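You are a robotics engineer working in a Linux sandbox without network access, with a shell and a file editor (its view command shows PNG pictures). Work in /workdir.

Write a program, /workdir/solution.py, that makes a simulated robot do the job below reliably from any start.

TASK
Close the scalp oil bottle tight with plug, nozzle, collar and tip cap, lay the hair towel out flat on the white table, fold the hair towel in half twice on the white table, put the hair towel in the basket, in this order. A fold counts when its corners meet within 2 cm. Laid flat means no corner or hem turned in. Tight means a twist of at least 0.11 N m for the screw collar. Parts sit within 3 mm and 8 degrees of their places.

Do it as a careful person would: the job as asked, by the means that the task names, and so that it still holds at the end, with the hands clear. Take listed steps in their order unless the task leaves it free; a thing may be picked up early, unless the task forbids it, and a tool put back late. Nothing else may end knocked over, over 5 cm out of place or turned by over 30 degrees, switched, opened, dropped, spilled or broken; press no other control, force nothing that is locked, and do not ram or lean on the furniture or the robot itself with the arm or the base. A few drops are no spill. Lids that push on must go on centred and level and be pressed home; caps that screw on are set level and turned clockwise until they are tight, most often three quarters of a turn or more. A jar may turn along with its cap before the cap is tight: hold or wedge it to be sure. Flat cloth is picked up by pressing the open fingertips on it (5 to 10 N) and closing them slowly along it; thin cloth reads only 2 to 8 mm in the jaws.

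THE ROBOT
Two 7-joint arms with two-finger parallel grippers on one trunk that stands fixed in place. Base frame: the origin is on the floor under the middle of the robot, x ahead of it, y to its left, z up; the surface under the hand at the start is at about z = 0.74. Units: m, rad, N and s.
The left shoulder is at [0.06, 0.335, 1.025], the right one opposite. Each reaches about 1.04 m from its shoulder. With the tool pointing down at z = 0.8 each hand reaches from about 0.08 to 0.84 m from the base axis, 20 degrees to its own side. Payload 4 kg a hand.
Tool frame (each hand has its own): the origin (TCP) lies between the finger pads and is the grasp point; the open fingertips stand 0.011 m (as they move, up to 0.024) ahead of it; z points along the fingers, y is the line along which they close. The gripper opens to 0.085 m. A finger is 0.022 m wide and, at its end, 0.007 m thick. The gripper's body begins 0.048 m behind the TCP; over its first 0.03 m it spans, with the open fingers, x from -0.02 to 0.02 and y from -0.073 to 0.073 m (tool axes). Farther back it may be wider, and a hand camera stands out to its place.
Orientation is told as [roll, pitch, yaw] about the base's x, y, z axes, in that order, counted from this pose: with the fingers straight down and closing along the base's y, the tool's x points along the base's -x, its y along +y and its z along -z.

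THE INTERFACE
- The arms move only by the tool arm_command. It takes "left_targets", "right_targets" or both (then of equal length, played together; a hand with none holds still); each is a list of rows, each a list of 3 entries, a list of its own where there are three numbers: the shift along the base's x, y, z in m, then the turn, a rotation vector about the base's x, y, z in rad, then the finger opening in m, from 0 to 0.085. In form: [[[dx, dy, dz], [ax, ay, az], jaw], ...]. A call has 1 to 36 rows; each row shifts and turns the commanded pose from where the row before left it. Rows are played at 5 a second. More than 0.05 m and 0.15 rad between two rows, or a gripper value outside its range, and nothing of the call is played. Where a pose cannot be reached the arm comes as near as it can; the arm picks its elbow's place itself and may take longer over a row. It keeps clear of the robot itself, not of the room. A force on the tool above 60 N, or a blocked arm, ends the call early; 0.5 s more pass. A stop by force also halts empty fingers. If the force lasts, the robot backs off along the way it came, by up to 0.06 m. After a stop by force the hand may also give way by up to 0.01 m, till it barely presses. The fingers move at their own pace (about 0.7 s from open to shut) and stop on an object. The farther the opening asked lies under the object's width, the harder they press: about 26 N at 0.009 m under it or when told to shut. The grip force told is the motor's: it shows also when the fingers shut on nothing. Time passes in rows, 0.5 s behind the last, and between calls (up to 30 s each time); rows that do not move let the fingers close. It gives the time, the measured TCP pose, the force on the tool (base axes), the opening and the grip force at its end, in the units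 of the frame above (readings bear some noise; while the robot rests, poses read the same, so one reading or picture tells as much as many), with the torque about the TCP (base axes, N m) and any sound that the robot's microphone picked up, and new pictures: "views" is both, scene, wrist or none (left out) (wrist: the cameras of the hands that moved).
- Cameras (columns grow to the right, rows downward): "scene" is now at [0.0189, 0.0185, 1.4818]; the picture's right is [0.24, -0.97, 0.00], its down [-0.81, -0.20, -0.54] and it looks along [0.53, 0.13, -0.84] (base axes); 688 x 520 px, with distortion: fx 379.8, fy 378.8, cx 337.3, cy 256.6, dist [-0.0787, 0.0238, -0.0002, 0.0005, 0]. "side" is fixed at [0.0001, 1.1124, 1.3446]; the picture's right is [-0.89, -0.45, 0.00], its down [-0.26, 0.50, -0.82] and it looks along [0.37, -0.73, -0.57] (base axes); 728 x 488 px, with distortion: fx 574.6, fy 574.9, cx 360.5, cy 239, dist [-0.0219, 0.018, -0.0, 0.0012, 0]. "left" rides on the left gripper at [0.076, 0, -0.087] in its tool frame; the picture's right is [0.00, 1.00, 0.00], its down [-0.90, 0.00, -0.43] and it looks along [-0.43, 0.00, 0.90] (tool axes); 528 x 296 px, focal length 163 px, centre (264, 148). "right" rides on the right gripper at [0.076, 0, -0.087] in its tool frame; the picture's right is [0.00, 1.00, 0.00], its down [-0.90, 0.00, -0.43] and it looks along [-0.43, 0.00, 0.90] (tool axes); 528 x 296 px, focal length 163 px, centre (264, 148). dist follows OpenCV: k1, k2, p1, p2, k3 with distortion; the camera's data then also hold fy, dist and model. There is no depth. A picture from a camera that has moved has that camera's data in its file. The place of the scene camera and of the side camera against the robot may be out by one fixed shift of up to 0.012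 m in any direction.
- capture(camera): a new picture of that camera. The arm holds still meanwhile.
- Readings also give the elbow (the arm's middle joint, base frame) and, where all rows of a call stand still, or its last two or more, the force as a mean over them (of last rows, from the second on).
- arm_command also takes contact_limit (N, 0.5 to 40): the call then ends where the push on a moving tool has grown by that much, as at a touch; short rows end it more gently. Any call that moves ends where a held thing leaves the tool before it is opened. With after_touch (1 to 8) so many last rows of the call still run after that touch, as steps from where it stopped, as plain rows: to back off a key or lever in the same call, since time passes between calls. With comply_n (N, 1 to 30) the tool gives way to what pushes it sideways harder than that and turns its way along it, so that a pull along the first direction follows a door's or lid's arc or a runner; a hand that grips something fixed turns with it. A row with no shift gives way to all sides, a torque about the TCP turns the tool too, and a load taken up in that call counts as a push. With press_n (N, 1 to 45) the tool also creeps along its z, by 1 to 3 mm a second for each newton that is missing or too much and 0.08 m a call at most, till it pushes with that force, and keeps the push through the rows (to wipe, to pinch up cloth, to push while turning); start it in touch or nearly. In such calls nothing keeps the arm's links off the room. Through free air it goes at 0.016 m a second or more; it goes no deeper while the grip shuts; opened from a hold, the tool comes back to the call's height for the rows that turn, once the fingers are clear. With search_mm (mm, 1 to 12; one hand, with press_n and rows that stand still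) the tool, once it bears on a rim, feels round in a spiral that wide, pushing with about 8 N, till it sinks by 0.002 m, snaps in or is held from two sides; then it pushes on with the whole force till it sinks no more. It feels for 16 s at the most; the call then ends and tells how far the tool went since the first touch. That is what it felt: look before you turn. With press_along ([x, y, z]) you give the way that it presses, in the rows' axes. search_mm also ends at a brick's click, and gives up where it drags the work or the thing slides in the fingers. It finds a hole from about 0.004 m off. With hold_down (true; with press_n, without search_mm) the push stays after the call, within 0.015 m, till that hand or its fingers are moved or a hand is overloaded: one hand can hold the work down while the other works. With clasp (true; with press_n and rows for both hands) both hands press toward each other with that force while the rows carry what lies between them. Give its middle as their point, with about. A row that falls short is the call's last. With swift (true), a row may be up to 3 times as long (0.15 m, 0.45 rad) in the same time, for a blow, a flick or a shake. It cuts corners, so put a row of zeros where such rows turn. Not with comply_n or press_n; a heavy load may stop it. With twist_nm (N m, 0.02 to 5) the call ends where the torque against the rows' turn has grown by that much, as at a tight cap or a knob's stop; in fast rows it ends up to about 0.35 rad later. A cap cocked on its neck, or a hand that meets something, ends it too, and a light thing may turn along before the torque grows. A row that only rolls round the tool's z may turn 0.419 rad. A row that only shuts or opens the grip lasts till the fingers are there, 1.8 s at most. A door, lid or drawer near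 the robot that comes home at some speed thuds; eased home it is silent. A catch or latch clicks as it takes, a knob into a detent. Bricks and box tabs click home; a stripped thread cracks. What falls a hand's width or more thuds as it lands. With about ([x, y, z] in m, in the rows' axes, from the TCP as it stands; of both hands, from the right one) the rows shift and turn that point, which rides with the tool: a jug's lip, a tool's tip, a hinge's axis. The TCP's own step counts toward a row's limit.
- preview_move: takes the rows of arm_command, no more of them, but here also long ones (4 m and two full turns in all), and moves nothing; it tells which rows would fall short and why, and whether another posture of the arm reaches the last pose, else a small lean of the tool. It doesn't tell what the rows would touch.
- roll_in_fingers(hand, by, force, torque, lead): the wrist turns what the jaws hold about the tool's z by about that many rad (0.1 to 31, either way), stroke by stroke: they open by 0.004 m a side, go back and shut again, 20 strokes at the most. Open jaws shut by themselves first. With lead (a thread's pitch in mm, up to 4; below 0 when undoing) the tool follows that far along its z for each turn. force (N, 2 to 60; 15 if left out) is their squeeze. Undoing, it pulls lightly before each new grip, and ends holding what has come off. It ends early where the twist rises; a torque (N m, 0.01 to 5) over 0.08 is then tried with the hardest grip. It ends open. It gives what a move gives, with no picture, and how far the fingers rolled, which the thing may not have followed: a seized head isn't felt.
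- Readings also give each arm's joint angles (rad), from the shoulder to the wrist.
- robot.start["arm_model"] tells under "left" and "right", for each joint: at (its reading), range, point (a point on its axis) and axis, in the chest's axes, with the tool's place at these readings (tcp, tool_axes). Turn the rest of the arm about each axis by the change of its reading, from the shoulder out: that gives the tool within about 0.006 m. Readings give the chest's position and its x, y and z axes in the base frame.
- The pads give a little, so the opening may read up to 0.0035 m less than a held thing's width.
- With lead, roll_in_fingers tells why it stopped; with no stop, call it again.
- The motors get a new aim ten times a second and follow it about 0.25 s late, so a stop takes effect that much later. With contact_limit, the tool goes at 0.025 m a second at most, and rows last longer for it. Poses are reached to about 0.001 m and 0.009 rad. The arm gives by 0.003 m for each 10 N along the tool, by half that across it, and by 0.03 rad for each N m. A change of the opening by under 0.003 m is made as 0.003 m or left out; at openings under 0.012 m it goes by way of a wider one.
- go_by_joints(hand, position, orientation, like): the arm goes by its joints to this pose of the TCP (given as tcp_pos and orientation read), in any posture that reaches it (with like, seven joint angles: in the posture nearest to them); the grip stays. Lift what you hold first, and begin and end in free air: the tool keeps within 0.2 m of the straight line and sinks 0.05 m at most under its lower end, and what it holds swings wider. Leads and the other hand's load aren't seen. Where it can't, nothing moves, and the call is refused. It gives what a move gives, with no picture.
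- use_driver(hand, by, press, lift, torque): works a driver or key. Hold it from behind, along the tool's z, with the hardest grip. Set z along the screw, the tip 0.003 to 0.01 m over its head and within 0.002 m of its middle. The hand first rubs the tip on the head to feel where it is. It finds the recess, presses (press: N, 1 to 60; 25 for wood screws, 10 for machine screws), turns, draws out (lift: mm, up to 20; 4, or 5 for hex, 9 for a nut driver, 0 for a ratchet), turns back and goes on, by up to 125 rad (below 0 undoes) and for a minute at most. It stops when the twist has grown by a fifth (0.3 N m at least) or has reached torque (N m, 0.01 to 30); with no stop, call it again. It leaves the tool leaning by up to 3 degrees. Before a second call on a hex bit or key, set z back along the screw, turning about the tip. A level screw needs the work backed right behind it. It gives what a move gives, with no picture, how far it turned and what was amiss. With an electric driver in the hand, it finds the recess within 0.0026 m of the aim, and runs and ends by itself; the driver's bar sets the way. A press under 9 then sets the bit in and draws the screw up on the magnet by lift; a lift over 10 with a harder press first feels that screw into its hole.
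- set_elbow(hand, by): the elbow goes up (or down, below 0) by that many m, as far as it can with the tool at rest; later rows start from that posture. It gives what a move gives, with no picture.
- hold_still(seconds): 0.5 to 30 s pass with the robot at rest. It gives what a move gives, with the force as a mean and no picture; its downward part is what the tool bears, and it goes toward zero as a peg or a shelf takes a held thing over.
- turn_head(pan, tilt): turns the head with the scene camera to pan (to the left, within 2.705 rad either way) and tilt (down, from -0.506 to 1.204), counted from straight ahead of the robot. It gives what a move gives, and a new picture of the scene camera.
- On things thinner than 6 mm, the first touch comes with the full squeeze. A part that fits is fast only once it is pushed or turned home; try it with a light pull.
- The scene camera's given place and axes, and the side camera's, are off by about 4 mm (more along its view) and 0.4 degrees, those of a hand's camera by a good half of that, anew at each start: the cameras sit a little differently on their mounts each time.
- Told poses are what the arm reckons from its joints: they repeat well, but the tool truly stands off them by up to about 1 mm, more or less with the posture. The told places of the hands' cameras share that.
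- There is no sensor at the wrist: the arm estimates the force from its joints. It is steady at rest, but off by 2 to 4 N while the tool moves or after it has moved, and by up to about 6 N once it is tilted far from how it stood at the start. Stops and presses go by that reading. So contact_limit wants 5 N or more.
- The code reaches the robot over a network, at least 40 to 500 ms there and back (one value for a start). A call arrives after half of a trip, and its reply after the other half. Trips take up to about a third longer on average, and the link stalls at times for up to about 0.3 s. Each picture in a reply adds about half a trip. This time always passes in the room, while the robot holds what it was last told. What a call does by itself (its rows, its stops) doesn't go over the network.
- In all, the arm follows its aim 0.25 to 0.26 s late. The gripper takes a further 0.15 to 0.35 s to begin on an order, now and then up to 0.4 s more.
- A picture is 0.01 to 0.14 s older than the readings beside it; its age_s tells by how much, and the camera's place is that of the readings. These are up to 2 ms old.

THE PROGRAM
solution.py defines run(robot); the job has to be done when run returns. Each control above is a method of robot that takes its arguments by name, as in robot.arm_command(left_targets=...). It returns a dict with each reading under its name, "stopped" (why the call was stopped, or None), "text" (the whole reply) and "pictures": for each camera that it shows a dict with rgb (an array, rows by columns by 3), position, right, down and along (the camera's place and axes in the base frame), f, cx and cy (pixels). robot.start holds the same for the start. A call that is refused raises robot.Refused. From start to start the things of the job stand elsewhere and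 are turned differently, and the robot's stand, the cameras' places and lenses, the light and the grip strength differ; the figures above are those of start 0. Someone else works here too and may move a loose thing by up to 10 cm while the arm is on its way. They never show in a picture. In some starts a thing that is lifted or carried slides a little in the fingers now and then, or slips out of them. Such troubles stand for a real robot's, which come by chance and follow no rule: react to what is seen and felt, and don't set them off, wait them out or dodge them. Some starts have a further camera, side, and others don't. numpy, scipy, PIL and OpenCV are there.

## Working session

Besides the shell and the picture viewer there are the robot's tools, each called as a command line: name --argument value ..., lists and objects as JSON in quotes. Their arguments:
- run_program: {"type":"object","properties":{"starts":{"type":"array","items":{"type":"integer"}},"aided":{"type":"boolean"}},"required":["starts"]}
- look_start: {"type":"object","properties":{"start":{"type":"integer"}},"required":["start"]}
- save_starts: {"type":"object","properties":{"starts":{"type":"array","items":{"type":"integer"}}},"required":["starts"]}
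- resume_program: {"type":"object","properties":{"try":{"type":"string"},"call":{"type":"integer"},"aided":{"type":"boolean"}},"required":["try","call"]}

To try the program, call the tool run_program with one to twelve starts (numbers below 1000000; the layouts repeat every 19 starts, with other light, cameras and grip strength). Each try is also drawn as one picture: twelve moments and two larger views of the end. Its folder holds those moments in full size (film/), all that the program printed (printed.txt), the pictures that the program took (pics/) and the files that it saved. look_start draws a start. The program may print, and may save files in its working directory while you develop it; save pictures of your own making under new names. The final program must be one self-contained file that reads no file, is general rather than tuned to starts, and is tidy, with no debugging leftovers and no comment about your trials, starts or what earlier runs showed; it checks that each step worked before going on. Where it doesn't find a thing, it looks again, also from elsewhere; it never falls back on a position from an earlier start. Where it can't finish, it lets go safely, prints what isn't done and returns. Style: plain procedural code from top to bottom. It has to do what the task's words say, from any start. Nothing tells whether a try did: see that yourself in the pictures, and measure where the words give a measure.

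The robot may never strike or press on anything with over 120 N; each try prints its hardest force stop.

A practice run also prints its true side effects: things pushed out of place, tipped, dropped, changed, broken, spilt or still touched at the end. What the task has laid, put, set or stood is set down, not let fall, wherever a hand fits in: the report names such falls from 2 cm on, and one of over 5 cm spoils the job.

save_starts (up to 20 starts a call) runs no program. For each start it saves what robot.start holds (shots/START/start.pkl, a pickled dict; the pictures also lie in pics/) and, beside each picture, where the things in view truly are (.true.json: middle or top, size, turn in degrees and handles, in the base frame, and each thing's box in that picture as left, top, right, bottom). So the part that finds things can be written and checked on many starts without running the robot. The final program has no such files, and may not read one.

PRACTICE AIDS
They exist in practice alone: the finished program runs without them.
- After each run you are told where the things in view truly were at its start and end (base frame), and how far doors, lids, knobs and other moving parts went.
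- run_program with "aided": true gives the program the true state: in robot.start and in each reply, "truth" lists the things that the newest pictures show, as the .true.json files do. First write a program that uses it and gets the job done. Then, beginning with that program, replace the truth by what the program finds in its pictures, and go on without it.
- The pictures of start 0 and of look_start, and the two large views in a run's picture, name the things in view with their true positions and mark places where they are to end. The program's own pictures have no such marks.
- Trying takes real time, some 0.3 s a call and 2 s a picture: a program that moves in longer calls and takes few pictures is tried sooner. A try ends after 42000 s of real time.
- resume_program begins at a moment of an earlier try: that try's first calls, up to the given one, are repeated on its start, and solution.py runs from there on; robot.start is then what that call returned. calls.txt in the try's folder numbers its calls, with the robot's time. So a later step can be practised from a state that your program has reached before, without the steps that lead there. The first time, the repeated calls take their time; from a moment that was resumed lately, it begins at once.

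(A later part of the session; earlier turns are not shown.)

run_program --starts '[161,162,164,165,171,174,175,177,178,185,192,195]' --aided true

```text
start 161: the program ran to its end; ended at 407 s after 138 calls; force stops 0; side effects: none; picture: runs/066_start161/film.png
truly, at the start (base frame, m): scalp oil bottle middle [0.543, 0.455, 0.794], turned -75.0 degrees; nozzle middle [0.483, 0.408, 0.763], turned -75.0 degrees; drip plug middle [0.468, 0.464, 0.753], turned -75.0 degrees; screw collar middle [0.423, 0.394, 0.753], turned -75.0 degrees; tip cap middle [0.41, 0.449, 0.752], turned -75.0 degrees; hair towel middle [0.529, 0.114, 0.766], its own corners [[0.596, 0.186, 0.743], [0.527, 0.128, 0.743], [0.398, 0.189, 0.743], [0.573, 0.066, 0.783]], 20% lying open; white table top [0.665, 0.122, 0.74], turned 90.0 degrees; towel basket top [0.495, -0.238, 0.744], turned -90.0 degrees; small yellow tray middle [0.485, 0.44, 0.745], turned -75.0 degrees; basket middle [0.495, -0.238, 0.762], turned -90.0 degrees; yellow t-shirt middle [0.722, 0.383, 0.772], its own corners (two of the hem, then the upper outer ends) [[0.801, 0.387, 0.741], [0.729, 0.379, 0.741], [0.673, 0.481, 0.741], [0.777, 0.306, 0.741]], the middle of its top edge [0.638, 0.406, 0.745], 21% lying open
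truly, at the end (base frame, m): scalp oil bottle middle [0.543, 0.455, 0.794], turned -75.0 degrees; nozzle middle [0.483, 0.408, 0.763], turned -75.0 degrees; drip plug middle [0.468, 0.464, 0.753], turned -75.0 degrees; screw collar middle [0.423, 0.394, 0.753], turned -75.0 degrees; tip cap middle [0.41, 0.449, 0.752], turned -75.0 degrees; hair towel middle [0.489, -0.244, 0.755], its own corners [[0.396, -0.161, 0.757], [0.392, -0.161, 0.75], [0.383, -0.171, 0.747], [0.393, -0.173, 0.771]], 27% lying open; white table top [0.665, 0.122, 0.74], turned 90.0 degrees; towel basket top [0.495, -0.238, 0.744], turned -90.0 degrees; small yellow tray middle [0.485, 0.44, 0.745], turned -75.0 degrees; basket middle [0.495, -0.238, 0.762], turned -90.0 degrees; mini blender base middle [0.739, -0.153, 0.782], turned -90.0 degrees; yellow t-shirt middle [0.722, 0.383, 0.772], its own corners (two of the hem, then the upper outer ends) [[0.801, 0.387, 0.741], [0.729, 0.379, 0.741], [0.673, 0.481, 0.741], [0.777, 0.306, 0.741]], the middle of its top edge [0.638, 0.406, 0.745], 21% lying open
The job is done.

start 162: the program ran to its end; ended at 399 s after 139 calls; force stops 0; side effects: none; picture: runs/066_start162/film.png
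truly, at the start (base frame, m): scalp oil bottle middle [0.5, 0.528, 0.794], turned -98.0 degrees; nozzle middle [0.427, 0.508, 0.763], turned -98.0 degrees; drip plug middle [0.435, 0.565, 0.753], turned -98.0 degrees; screw collar middle [0.366, 0.518, 0.753], turned -98.0 degrees; tip cap middle [0.375, 0.574, 0.752], turned -98.0 degrees; hair towel middle [0.529, 0.214, 0.766], its own corners [[0.596, 0.286, 0.743], [0.527, 0.228, 0.743], [0.398, 0.289, 0.743], [0.573, 0.166, 0.783]], 20% lying open; white table top [0.665, 0.222, 0.74], turned 90.0 degrees; towel basket top [0.495, -0.138, 0.744], turned -90.0 degrees; small yellow tray middle [0.441, 0.536, 0.745], turned -98.0 degrees; basket middle [0.495, -0.138, 0.762], turned -90.0 degrees; yellow t-shirt middle [0.722, 0.483, 0.772], its own corners (two of the hem, then the upper outer ends) [[0.801, 0.487, 0.741], [0.729, 0.479, 0.741], [0.673, 0.581, 0.741], [0.777, 0.406, 0.741]], the middle of its top edge [0.638, 0.506, 0.745], 21% lying open
truly, at the end (base frame, m): scalp oil bottle middle [0.5, 0.528, 0.794], turned -98.0 degrees; nozzle middle [0.427, 0.508, 0.763], turned -98.0 degrees; drip plug middle [0.435, 0.565, 0.753], turned -98.0 degrees; screw collar middle [0.366, 0.518, 0.753], turned -98.0 degrees; tip cap middle [0.375, 0.574, 0.752], turned -98.0 degrees; hair towel middle [0.483, -0.15, 0.757], its own corners [[0.394, -0.061, 0.753], [0.396, -0.06, 0.747], [0.409, -0.069, 0.747], [0.389, -0.073, 0.761]], 26% lying open; white table top [0.665, 0.222, 0.74], turned 90.0 degrees; towel basket top [0.495, -0.138, 0.744], turned -90.0 degrees; small yellow tray middle [0.441, 0.536, 0.745], turned -98.0 degrees; basket middle [0.495, -0.138, 0.762], turned -90.0 degrees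; mini blender base middle [0.739, -0.053, 0.782], turned -90.0 degrees; yellow t-shirt middle [0.722, 0.483, 0.772], its own corners (two of the hem, then the upper outer ends) [[0.801, 0.487, 0.741], [0.729, 0.479, 0.741], [0.673, 0.581, 0.741], [0.777, 0.406, 0.741]], the middle of its top edge [0.638, 0.506, 0.745], 21% lying open
The job is done.

start 164: the program ran to its end; ended at 472 s after 160 calls; force stops 0; side effects: none; picture: runs/066_start164/film.png
truly, at the start (base frame, m): scalp oil bottle middle [0.51, 0.457, 0.794], turned -82.0 degrees; nozzle middle [0.445, 0.418, 0.763], turned -82.0 degrees; drip plug middle [0.437, 0.475, 0.753], turned -82.0 degrees; screw collar middle [0.383, 0.411, 0.753], turned -82.0 degrees; tip cap middle [0.377, 0.467, 0.752], turned -82.0 degrees; hair towel middle [0.529, 0.114, 0.766], its own corners [[0.596, 0.186, 0.743], [0.527, 0.128, 0.743], [0.398, 0.189, 0.743], [0.573, 0.066, 0.783]], 20% lying open; white table top [0.665, 0.122, 0.74], turned 90.0 degrees; towel basket top [0.486, -0.233, 0.744], turned -91.0 degrees; small yellow tray middle [0.451, 0.449, 0.745], turned -82.0 degrees; basket middle [0.486, -0.233, 0.762], turned -91.0 degrees
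truly, at the end (base frame, m): scalp oil bottle middle [0.51, 0.457, 0.794], turned -82.0 degrees; nozzle middle [0.445, 0.418, 0.763], turned -82.0 degrees; drip plug middle [0.437, 0.475, 0.753], turned -82.0 degrees; screw collar middle [0.383, 0.411, 0.753], turned -82.0 degrees; tip cap middle [0.377, 0.467, 0.752], turned -82.0 degrees; hair towel middle [0.476, -0.236, 0.756], its own corners [[0.379, -0.159, 0.747], [0.376, -0.171, 0.772], [0.383, -0.151, 0.757], [0.38, -0.152, 0.751]], 27% lying open; white table top [0.665, 0.122, 0.74], turned 90.0 degrees; towel basket top [0.486, -0.233, 0.744], turned -91.0 degrees; small yellow tray middle [0.451, 0.449, 0.745], turned -82.0 degrees; basket middle [0.486, -0.233, 0.762], turned -91.0 degrees; mini blender base middle [0.739, -0.153, 0.782], turned -90.0 degrees; yellow t-shirt middle [0.722, 0.383, 0.772], its own corners (two of the hem, then the upper outer ends) [[0.801, 0.388, 0.741], [0.729, 0.379, 0.741], [0.673, 0.481, 0.741], [0.777, 0.306, 0.741]], the middle of its top edge [0.638, 0.406, 0.745], 21% lying open
The job is done.

start 165: the program ran to its end; ended at 424 s after 146 calls; force stops 0; side effects: none; picture: runs/066_start165/film.png
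truly, at the start (base frame, m): scalp oil bottle middle [0.514, 0.553, 0.794], turned -80.0 degrees; nozzle middle [0.451, 0.511, 0.763], turned -80.0 degrees; drip plug middle [0.44, 0.568, 0.753], turned -80.0 degrees; screw collar middle [0.389, 0.502, 0.753], turned -80.0 degrees; tip cap middle [0.381, 0.557, 0.752], turned -80.0 degrees; hair towel middle [0.529, 0.214, 0.766], its own corners [[0.596, 0.286, 0.743], [0.527, 0.228, 0.743], [0.398, 0.289, 0.743], [0.573, 0.166, 0.783]], 20% lying open; white table top [0.665, 0.222, 0.74], turned 90.0 degrees; towel basket top [0.484, -0.136, 0.744], turned -91.0 degrees; small yellow tray middle [0.455, 0.542, 0.745], turned -80.0 degrees; basket middle [0.484, -0.136, 0.762], turned -91.0 degrees; yellow t-shirt middle [0.722, 0.483, 0.772], its own corners (two of the hem, then the upper outer ends) [[0.801, 0.487, 0.741], [0.729, 0.479, 0.741], [0.673, 0.581, 0.741], [0.777, 0.406, 0.741]], the middle of its top edge [0.638, 0.506, 0.745], 21% lying open
truly, at the end (base frame, m): scalp oil bottle middle [0.514, 0.553, 0.794], turned -80.0 degrees; nozzle middle [0.451, 0.511, 0.763], turned -80.0 degrees; drip plug middle [0.44, 0.568, 0.753], turned -80.0 degrees; screw collar middle [0.389, 0.502, 0.753], turned -80.0 degrees; tip cap middle [0.381, 0.557, 0.752], turned -80.0 degrees; hair towel middle [0.472, -0.148, 0.757], its own corners [[0.376, -0.062, 0.764], [0.378, -0.062, 0.754], [0.391, -0.073, 0.747], [0.372, -0.079, 0.771]], 27% lying open; white table top [0.665, 0.222, 0.74], turned 90.0 degrees; towel basket top [0.484, -0.136, 0.744], turned -91.0 degrees; small yellow tray middle [0.455, 0.542, 0.745], turned -80.0 degrees; basket middle [0.484, -0.136, 0.762], turned -91.0 degrees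; mini blender base middle [0.739, -0.053, 0.782], turned -90.0 degrees; yellow t-shirt middle [0.722, 0.483, 0.772], its own corners (two of the hem, then the upper outer ends) [[0.801, 0.487, 0.741], [0.729, 0.479, 0.741], [0.673, 0.581, 0.741], [0.777, 0.406, 0.741]], the middle of its top edge [0.638, 0.506, 0.745], 21% lying open
The job is done.

start 171: the program ran to its end; ended at 382 s after 148 calls; force stops 0; side effects: none; picture: runs/066_start171/film.png
truly, at the start (base frame, m): scalp oil bottle middle [0.564, 0.478, 0.794], turned -93.0 degrees; nozzle middle [0.492, 0.452, 0.763], turned -93.0 degrees; drip plug middle [0.496, 0.51, 0.753], turned -93.0 degrees; screw collar middle [0.431, 0.457, 0.753], turned -93.0 degrees; tip cap middle [0.436, 0.513, 0.752], turned -93.0 degrees; hair towel middle [0.529, 0.164, 0.766], its own corners [[0.596, 0.236, 0.743], [0.527, 0.178, 0.743], [0.398, 0.239, 0.743], [0.573, 0.116, 0.783]], 20% lying open; white table top [0.665, 0.172, 0.74], turned 90.0 degrees; towel basket top [0.495, -0.188, 0.744], turned -90.0 degrees; small yellow tray middle [0.504, 0.481, 0.745], turned -93.0 degrees; basket middle [0.495, -0.188, 0.762], turned -90.0 degrees; yellow t-shirt middle [0.722, 0.433, 0.772], its own corners (two of the hem, then the upper outer ends) [[0.801, 0.437, 0.741], [0.729, 0.429, 0.741], [0.673, 0.531, 0.741], [0.777, 0.356, 0.741]], the middle of its top edge [0.638, 0.456, 0.745], 21% lying open
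truly, at the end (base frame, m): scalp oil bottle middle [0.564, 0.478, 0.794], turned -93.0 degrees; nozzle middle [0.492, 0.452, 0.763], turned -93.0 degrees; drip plug middle [0.496, 0.51, 0.753], turned -93.0 degrees; screw collar middle [0.431, 0.457, 0.753], turned -93.0 degrees; tip cap middle [0.436, 0.513, 0.752], turned -93.0 degrees; hair towel middle [0.503, -0.191, 0.756], its own corners [[0.401, -0.11, 0.761], [0.401, -0.112, 0.751], [0.409, -0.117, 0.747], [0.395, -0.136, 0.773]], 26% lying open; white table top [0.665, 0.172, 0.74], turned 90.0 degrees; towel basket top [0.495, -0.188, 0.744], turned -90.0 degrees; small yellow tray middle [0.504, 0.481, 0.745], turned -93.0 degrees; basket middle [0.495, -0.188, 0.762], turned -90.0 degrees; mini blender base middle [0.739, -0.103, 0.782], turned -90.0 degrees; yellow t-shirt middle [0.722, 0.433, 0.772], its own corners (two of the hem, then the upper outer ends) [[0.801, 0.437, 0.741], [0.729, 0.429, 0.741], [0.673, 0.531, 0.741], [0.777, 0.356, 0.741]], the middle of its top edge [0.638, 0.456, 0.745], 21% lying open
The job is done.

start 174: the program ran to its end; ended at 406 s after 140 calls; force stops 0; side effects: none; picture: runs/066_start174/film.png
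truly, at the start (base frame, m): scalp oil bottle middle [0.544, 0.415, 0.794], turned -101.0 degrees; nozzle middle [0.47, 0.398, 0.763], turned -101.0 degrees; drip plug middle [0.481, 0.455, 0.753], turned -101.0 degrees; screw collar middle [0.409, 0.412, 0.753], turned -101.0 degrees; tip cap middle [0.422, 0.466, 0.752], turned -101.0 degrees; hair towel middle [0.529, 0.114, 0.766], its own corners [[0.596, 0.186, 0.743], [0.527, 0.128, 0.743], [0.398, 0.189, 0.743], [0.573, 0.066, 0.783]], 20% lying open; white table top [0.665, 0.122, 0.74], turned 90.0 degrees; towel basket top [0.495, -0.238, 0.744], turned -90.0 degrees; small yellow tray middle [0.485, 0.426, 0.745], turned -101.0 degrees
truly, at the end (base frame, m): scalp oil bottle middle [0.544, 0.415, 0.794], turned -101.0 degrees; nozzle middle [0.47, 0.398, 0.763], turned -101.0 degrees; drip plug middle [0.481, 0.455, 0.753], turned -101.0 degrees; screw collar middle [0.409, 0.412, 0.753], turned -101.0 degrees; tip cap middle [0.422, 0.466, 0.752], turned -101.0 degrees; hair towel middle [0.499, -0.243, 0.755], its own corners [[0.395, -0.166, 0.758], [0.397, -0.165, 0.747], [0.391, -0.179, 0.747], [0.396, -0.183, 0.767]], 27% lying open; white table top [0.665, 0.122, 0.74], turned 90.0 degrees; towel basket top [0.495, -0.238, 0.744], turned -90.0 degrees; small yellow tray middle [0.485, 0.426, 0.745], turned -101.0 degrees; basket middle [0.495, -0.238, 0.762], turned -90.0 degrees; mini blender base middle [0.739, -0.153, 0.782], turned -90.0 degrees; yellow t-shirt middle [0.722, 0.382, 0.771], its own corners (two of the hem, then the upper outer ends) [[0.801, 0.387, 0.741], [0.729, 0.379, 0.741], [0.673, 0.481, 0.741], [0.777, 0.306, 0.741]], the middle of its top edge [0.638, 0.406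, 0.745], 21% lying open
The job is done.

start 175: the program ran to its end; ended at 366 s after 138 calls; force stops 0; side effects: none; picture: runs/066_start175/film.png
truly, at the start (base frame, m): scalp oil bottle middle [0.518, 0.526, 0.794], turned -94.0 degrees; nozzle middle [0.446, 0.501, 0.763], turned -94.0 degrees; drip plug middle [0.451, 0.559, 0.753], turned -94.0 degrees; screw collar middle [0.385, 0.508, 0.753], turned -94.0 degrees; tip cap middle [0.391, 0.564, 0.752], turned -94.0 degrees; hair towel middle [0.529, 0.214, 0.766], its own corners [[0.596, 0.286, 0.743], [0.527, 0.228, 0.743], [0.398, 0.289, 0.743], [0.573, 0.166, 0.783]], 20% lying open; white table top [0.665, 0.222, 0.74], turned 90.0 degrees; towel basket top [0.495, -0.138, 0.744], turned -90.0 degrees; small yellow tray middle [0.459, 0.53, 0.745], turned -94.0 degrees; yellow t-shirt middle [0.722, 0.483, 0.772], its own corners (two of the hem, then the upper outer ends) [[0.801, 0.488, 0.741], [0.729, 0.479, 0.741], [0.673, 0.581, 0.741], [0.777, 0.406, 0.741]], the middle of its top edge [0.638, 0.506, 0.745], 21% lying open; basket middle [0.495, -0.138, 0.762], turned -90.0 degrees; mini blender base middle [0.739, -0.053, 0.782], turned -90.0 degrees
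truly, at the end (base frame, m): scalp oil bottle middle [0.518, 0.526, 0.794], turned -94.0 degrees; nozzle middle [0.446, 0.501, 0.763], turned -94.0 degrees; drip plug middle [0.451, 0.559, 0.753], turned -94.0 degrees; screw collar middle [0.385, 0.508, 0.753], turned -94.0 degrees; tip cap middle [0.391, 0.564, 0.752], turned -94.0 degrees; hair towel middle [0.49, -0.148, 0.756], its own corners [[0.393, -0.061, 0.752], [0.396, -0.062, 0.747], [0.412, -0.071, 0.747], [0.39, -0.08, 0.759]], 27% lying open; white table top [0.665, 0.222, 0.74], turned 90.0 degrees; towel basket top [0.495, -0.138, 0.744], turned -90.0 degrees; small yellow tray middle [0.459, 0.53, 0.745], turned -94.0 degrees; basket middle [0.495, -0.138, 0.762], turned -90.0 degrees; mini blender base middle [0.739, -0.053, 0.782], turned -90.0 degrees; yellow t-shirt middle [0.722, 0.483, 0.772], its own corners (two of the hem, then the upper outer ends) [[0.801, 0.488, 0.741], [0.729, 0.479, 0.741], [0.673, 0.581, 0.741], [0.777, 0.406, 0.741]], the middle of its top edge [0.638, 0.506, 0.745], 21% lying open
The job is done.

start 177: the program ran to its end; ended at 422 s after 138 calls; force stops 0; side effects: none; picture: runs/066_start177/film.png
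truly, at the start (base frame, m): scalp oil bottle middle [0.557, 0.481, 0.794], turned -91.0 degrees; nozzle middle [0.487, 0.452, 0.763], turned -91.0 degrees; drip plug middle [0.488, 0.51, 0.753], turned -91.0 degrees; screw collar middle [0.425, 0.455, 0.753], turned -91.0 degrees; tip cap middle [0.428, 0.511, 0.752], turned -91.0 degrees; hair towel middle [0.529, 0.164, 0.766], its own corners [[0.596, 0.236, 0.743], [0.527, 0.178, 0.743], [0.398, 0.239, 0.743], [0.573, 0.116, 0.783]], 20% lying open; white table top [0.665, 0.172, 0.74], turned 90.0 degrees; towel basket top [0.495, -0.188, 0.744], turned -90.0 degrees; small yellow tray middle [0.497, 0.482, 0.745], turned -91.0 degrees; basket middle [0.495, -0.188, 0.762], turned -90.0 degrees; yellow t-shirt middle [0.722, 0.433, 0.772], its own corners (two of the hem, then the upper outer ends) [[0.801, 0.438, 0.741], [0.729, 0.429, 0.741], [0.673, 0.531, 0.741], [0.777, 0.356, 0.741]], the middle of its top edge [0.638, 0.456, 0.745], 21% lying open
truly, at the end (base frame, m): scalp oil bottle middle [0.557, 0.481, 0.794], turned -91.0 degrees; nozzle middle [0.487, 0.452, 0.763], turned -91.0 degrees; drip plug middle [0.488, 0.51, 0.753], turned -91.0 degrees; screw collar middle [0.425, 0.455, 0.753], turned -91.0 degrees; tip cap middle [0.428, 0.511, 0.752], turned -91.0 degrees; hair towel middle [0.495, -0.191, 0.755], its own corners [[0.392, -0.113, 0.757], [0.394, -0.113, 0.752], [0.399, -0.122, 0.747], [0.391, -0.129, 0.765]], 26% lying open; white table top [0.665, 0.172, 0.74], turned 90.0 degrees; towel basket top [0.495, -0.188, 0.744], turned -90.0 degrees; small yellow tray middle [0.497, 0.482, 0.745], turned -91.0 degrees; basket middle [0.495, -0.188, 0.762], turned -90.0 degrees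; mini blender base middle [0.739, -0.103, 0.782], turned -90.0 degrees; yellow t-shirt middle [0.722, 0.433, 0.772], its own corners (two of the hem, then the upper outer ends) [[0.801, 0.438, 0.741], [0.729, 0.429, 0.741], [0.673, 0.531, 0.741], [0.777, 0.356, 0.741]], the middle of its top edge [0.638, 0.456, 0.745], 21% lying open
The job is done.

start 178: the program ran to its end; ended at 401 s after 138 calls; force stops 0; side effects: none; picture: runs/066_start178/film.png
truly, at the start (base frame, m): scalp oil bottle middle [0.492, 0.481, 0.794], turned -86.0 degrees; nozzle middle [0.424, 0.446, 0.763], turned -86.0 degrees; drip plug middle [0.42, 0.503, 0.753], turned -86.0 degrees; screw collar middle [0.362, 0.443, 0.753], turned -86.0 degrees; tip cap middle [0.36, 0.499, 0.752], turned -86.0 degrees; hair towel middle [0.479, 0.164, 0.766], its own corners [[0.546, 0.236, 0.743], [0.477, 0.178, 0.743], [0.348, 0.239, 0.743], [0.523, 0.116, 0.783]], 20% lying open; white table top [0.615, 0.172, 0.74], turned 90.0 degrees; towel basket top [0.445, -0.188, 0.744], turned -90.0 degrees; small yellow tray middle [0.432, 0.476, 0.745], turned -86.0 degrees; basket middle [0.445, -0.188, 0.762], turned -90.0 degrees; yellow t-shirt middle [0.672, 0.433, 0.772], its own corners (two of the hem, then the upper outer ends) [[0.751, 0.437, 0.741], [0.679, 0.429, 0.741], [0.623, 0.531, 0.741], [0.727, 0.356, 0.741]], the middle of its top edge [0.588, 0.456, 0.745], 21% lying open; mini blender base middle [0.689, -0.103, 0.782], turned -90.0 degrees
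truly, at the end (base frame, m): scalp oil bottle middle [0.492, 0.481, 0.794], turned -86.0 degrees; nozzle middle [0.424, 0.446, 0.763], turned -86.0 degrees; drip plug middle [0.42, 0.503, 0.753], turned -86.0 degrees; screw collar middle [0.362, 0.443, 0.753], turned -86.0 degrees; tip cap middle [0.36, 0.499, 0.752], turned -86.0 degrees; hair towel middle [0.435, -0.194, 0.755], its own corners [[0.344, -0.108, 0.757], [0.34, -0.108, 0.748], [0.333, -0.119, 0.747], [0.34, -0.121, 0.764]], 27% lying open; white table top [0.615, 0.172, 0.74], turned 90.0 degrees; towel basket top [0.445, -0.188, 0.744], turned -90.0 degrees; small yellow tray middle [0.432, 0.476, 0.745], turned -86.0 degrees; basket middle [0.445, -0.188, 0.762], turned -90.0 degrees; yellow t-shirt middle [0.672, 0.433, 0.772], its own corners (two of the hem, then the upper outer ends) [[0.751, 0.437, 0.741], [0.679, 0.429, 0.741], [0.623, 0.531, 0.741], [0.727, 0.356, 0.741]], the middle of its top edge [0.588, 0.456, 0.745], 21% lying open; mini blender base middle [0.689, -0.103, 0.782], turned -90.0 degrees
The job is done.

start 185: the program ran to its end; ended at 446 s after 141 calls; force stops 0; side effects: none; picture: runs/066_start185/film.png
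truly, at the start (base frame, m): scalp oil bottle middle [0.64, 0.533, 0.794], turned -86.0 degrees; nozzle middle [0.572, 0.497, 0.763], turned -86.0 degrees; drip plug middle [0.568, 0.555, 0.753], turned -86.0 degrees; screw collar middle [0.51, 0.495, 0.753], turned -86.0 degrees; tip cap middle [0.508, 0.551, 0.752], turned -86.0 degrees; hair towel middle [0.629, 0.214, 0.766], its own corners [[0.696, 0.286, 0.743], [0.627, 0.228, 0.743], [0.498, 0.289, 0.743], [0.673, 0.166, 0.783]], 20% lying open; white table top [0.765, 0.222, 0.74], turned 90.0 degrees; towel basket top [0.595, -0.138, 0.744], turned -90.0 degrees; small yellow tray middle [0.58, 0.528, 0.745], turned -86.0 degrees; basket middle [0.595, -0.138, 0.762], turned -90.0 degrees
truly, at the end (base frame, m): scalp oil bottle middle [0.64, 0.533, 0.794], turned -86.0 degrees; nozzle middle [0.572, 0.497, 0.763], turned -86.0 degrees; drip plug middle [0.568, 0.555, 0.753], turned -86.0 degrees; screw collar middle [0.51, 0.495, 0.753], turned -86.0 degrees; tip cap middle [0.508, 0.551, 0.752], turned -86.0 degrees; hair towel middle [0.559, 0.283, 0.752], its own corners [[0.448, 0.353, 0.758], [0.452, 0.359, 0.748], [0.451, 0.346, 0.743], [0.447, 0.342, 0.762]], 27% lying open; white table top [0.765, 0.222, 0.74], turned 90.0 degrees; towel basket top [0.595, -0.138, 0.744], turned -90.0 degrees; small yellow tray middle [0.58, 0.528, 0.745], turned -86.0 degrees; basket middle [0.595, -0.138, 0.762], turned -90.0 degrees; yellow t-shirt middle [0.822, 0.483, 0.772], its own corners (two of the hem, then the upper outer ends) [[0.901, 0.487, 0.741], [0.829, 0.479, 0.741], [0.773, 0.581, 0.741], [0.877, 0.406, 0.741]], the middle of its top edge [0.738, 0.506, 0.745], 21% lying open
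Not done: close the bottle, lay the towel out flat, fold it twice, put it in the basket.

start 192: the program ran to its end; ended at 365 s after 138 calls; force stops 0; side effects: none; picture: runs/066_start192/film.png
truly, at the start (base frame, m): scalp oil bottle middle [0.469, 0.514, 0.794], turned -94.0 degrees; nozzle middle [0.397, 0.489, 0.763], turned -94.0 degrees; drip plug middle [0.401, 0.547, 0.753], turned -94.0 degrees; screw collar middle [0.336, 0.495, 0.753], turned -94.0 degrees; tip cap middle [0.341, 0.551, 0.752], turned -94.0 degrees; hair towel middle [0.479, 0.214, 0.766], its own corners [[0.546, 0.286, 0.743], [0.477, 0.228, 0.743], [0.348, 0.289, 0.743], [0.523, 0.166, 0.783]], 20% lying open; white table top [0.615, 0.222, 0.74], turned 90.0 degrees; towel basket top [0.445, -0.138, 0.744], turned -90.0 degrees; basket middle [0.445, -0.138, 0.762], turned -90.0 degrees; small yellow tray middle [0.409, 0.518, 0.745], turned -94.0 degrees
truly, at the end (base frame, m): scalp oil bottle middle [0.469, 0.514, 0.794], turned -94.0 degrees; nozzle middle [0.397, 0.489, 0.763], turned -94.0 degrees; drip plug middle [0.401, 0.547, 0.753], turned -94.0 degrees; screw collar middle [0.336, 0.495, 0.753], turned -94.0 degrees; tip cap middle [0.341, 0.551, 0.752], turned -94.0 degrees; hair towel middle [0.441, -0.16, 0.759], its own corners [[0.352, -0.07, 0.758], [0.359, -0.068, 0.747], [0.373, -0.079, 0.747], [0.337, -0.081, 0.759]], 27% lying open; white table top [0.615, 0.222, 0.74], turned 90.0 degrees; towel basket top [0.445, -0.138, 0.744], turned -90.0 degrees; small yellow tray middle [0.409, 0.518, 0.745], turned -94.0 degrees; basket middle [0.445, -0.138, 0.762], turned -90.0 degrees; yellow t-shirt middle [0.672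, 0.483, 0.772], its own corners (two of the hem, then the upper outer ends) [[0.751, 0.487, 0.741], [0.679, 0.479, 0.741], [0.623, 0.581, 0.741], [0.727, 0.406, 0.741]], the middle of its top edge [0.588, 0.506, 0.745], 21% lying open; mini blender base middle [0.689, -0.053, 0.782], turned -90.0 degrees
The job is done.

start 195: the program ran to its end; ended at 345 s after 129 calls; force stops 0; side effects: none; picture: runs/066_start195/film.png
truly, at the start (base frame, m): scalp oil bottle middle [0.56, 0.626, 0.794], turned -64.0 degrees; nozzle middle [0.51, 0.569, 0.763], turned -64.0 degrees; drip plug middle [0.485, 0.621, 0.753], turned -64.0 degrees; screw collar middle [0.453, 0.544, 0.753], turned -64.0 degrees; tip cap middle [0.431, 0.595, 0.752], turned -64.0 degrees; hair towel middle [0.579, 0.264, 0.766], its own corners [[0.646, 0.336, 0.743], [0.577, 0.278, 0.743], [0.448, 0.339, 0.743], [0.623, 0.216, 0.783]], 20% lying open; white table top [0.715, 0.272, 0.74], turned 90.0 degrees; towel basket top [0.545, -0.088, 0.744], turned -90.0 degrees; basket middle [0.545, -0.088, 0.762], turned -90.0 degrees; small yellow tray middle [0.506, 0.6, 0.745], turned -64.0 degrees
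truly, at the end (base frame, m): scalp oil bottle middle [0.56, 0.626, 0.794], turned -64.0 degrees; nozzle middle [0.51, 0.569, 0.763], turned -64.0 degrees; drip plug middle [0.485, 0.621, 0.753], turned -64.0 degrees; screw collar middle [0.453, 0.544, 0.753], turned -64.0 degrees; tip cap middle [0.431, 0.595, 0.752], turned -64.0 degrees; hair towel middle [0.544, -0.103, 0.758], its own corners [[0.457, -0.013, 0.76], [0.457, -0.015, 0.747], [0.462, -0.027, 0.747], [0.443, -0.023, 0.769]], 26% lying open; white table top [0.715, 0.272, 0.74], turned 90.0 degrees; towel basket top [0.545, -0.088, 0.744], turned -90.0 degrees; small yellow tray middle [0.506, 0.6, 0.745], turned -64.0 degrees; basket middle [0.545, -0.088, 0.762], turned -90.0 degrees; mini blender base middle [0.789, -0.003, 0.782], turned -90.0 degrees; yellow t-shirt middle [0.772, 0.533, 0.772], its own corners (two of the hem, then the upper outer ends) [[0.851, 0.537, 0.741], [0.779, 0.529, 0.741], [0.723, 0.631, 0.741], [0.827, 0.456, 0.741]], the middle of its top edge [0.688, 0.556, 0.745], 21% lying open
The job is done.
```

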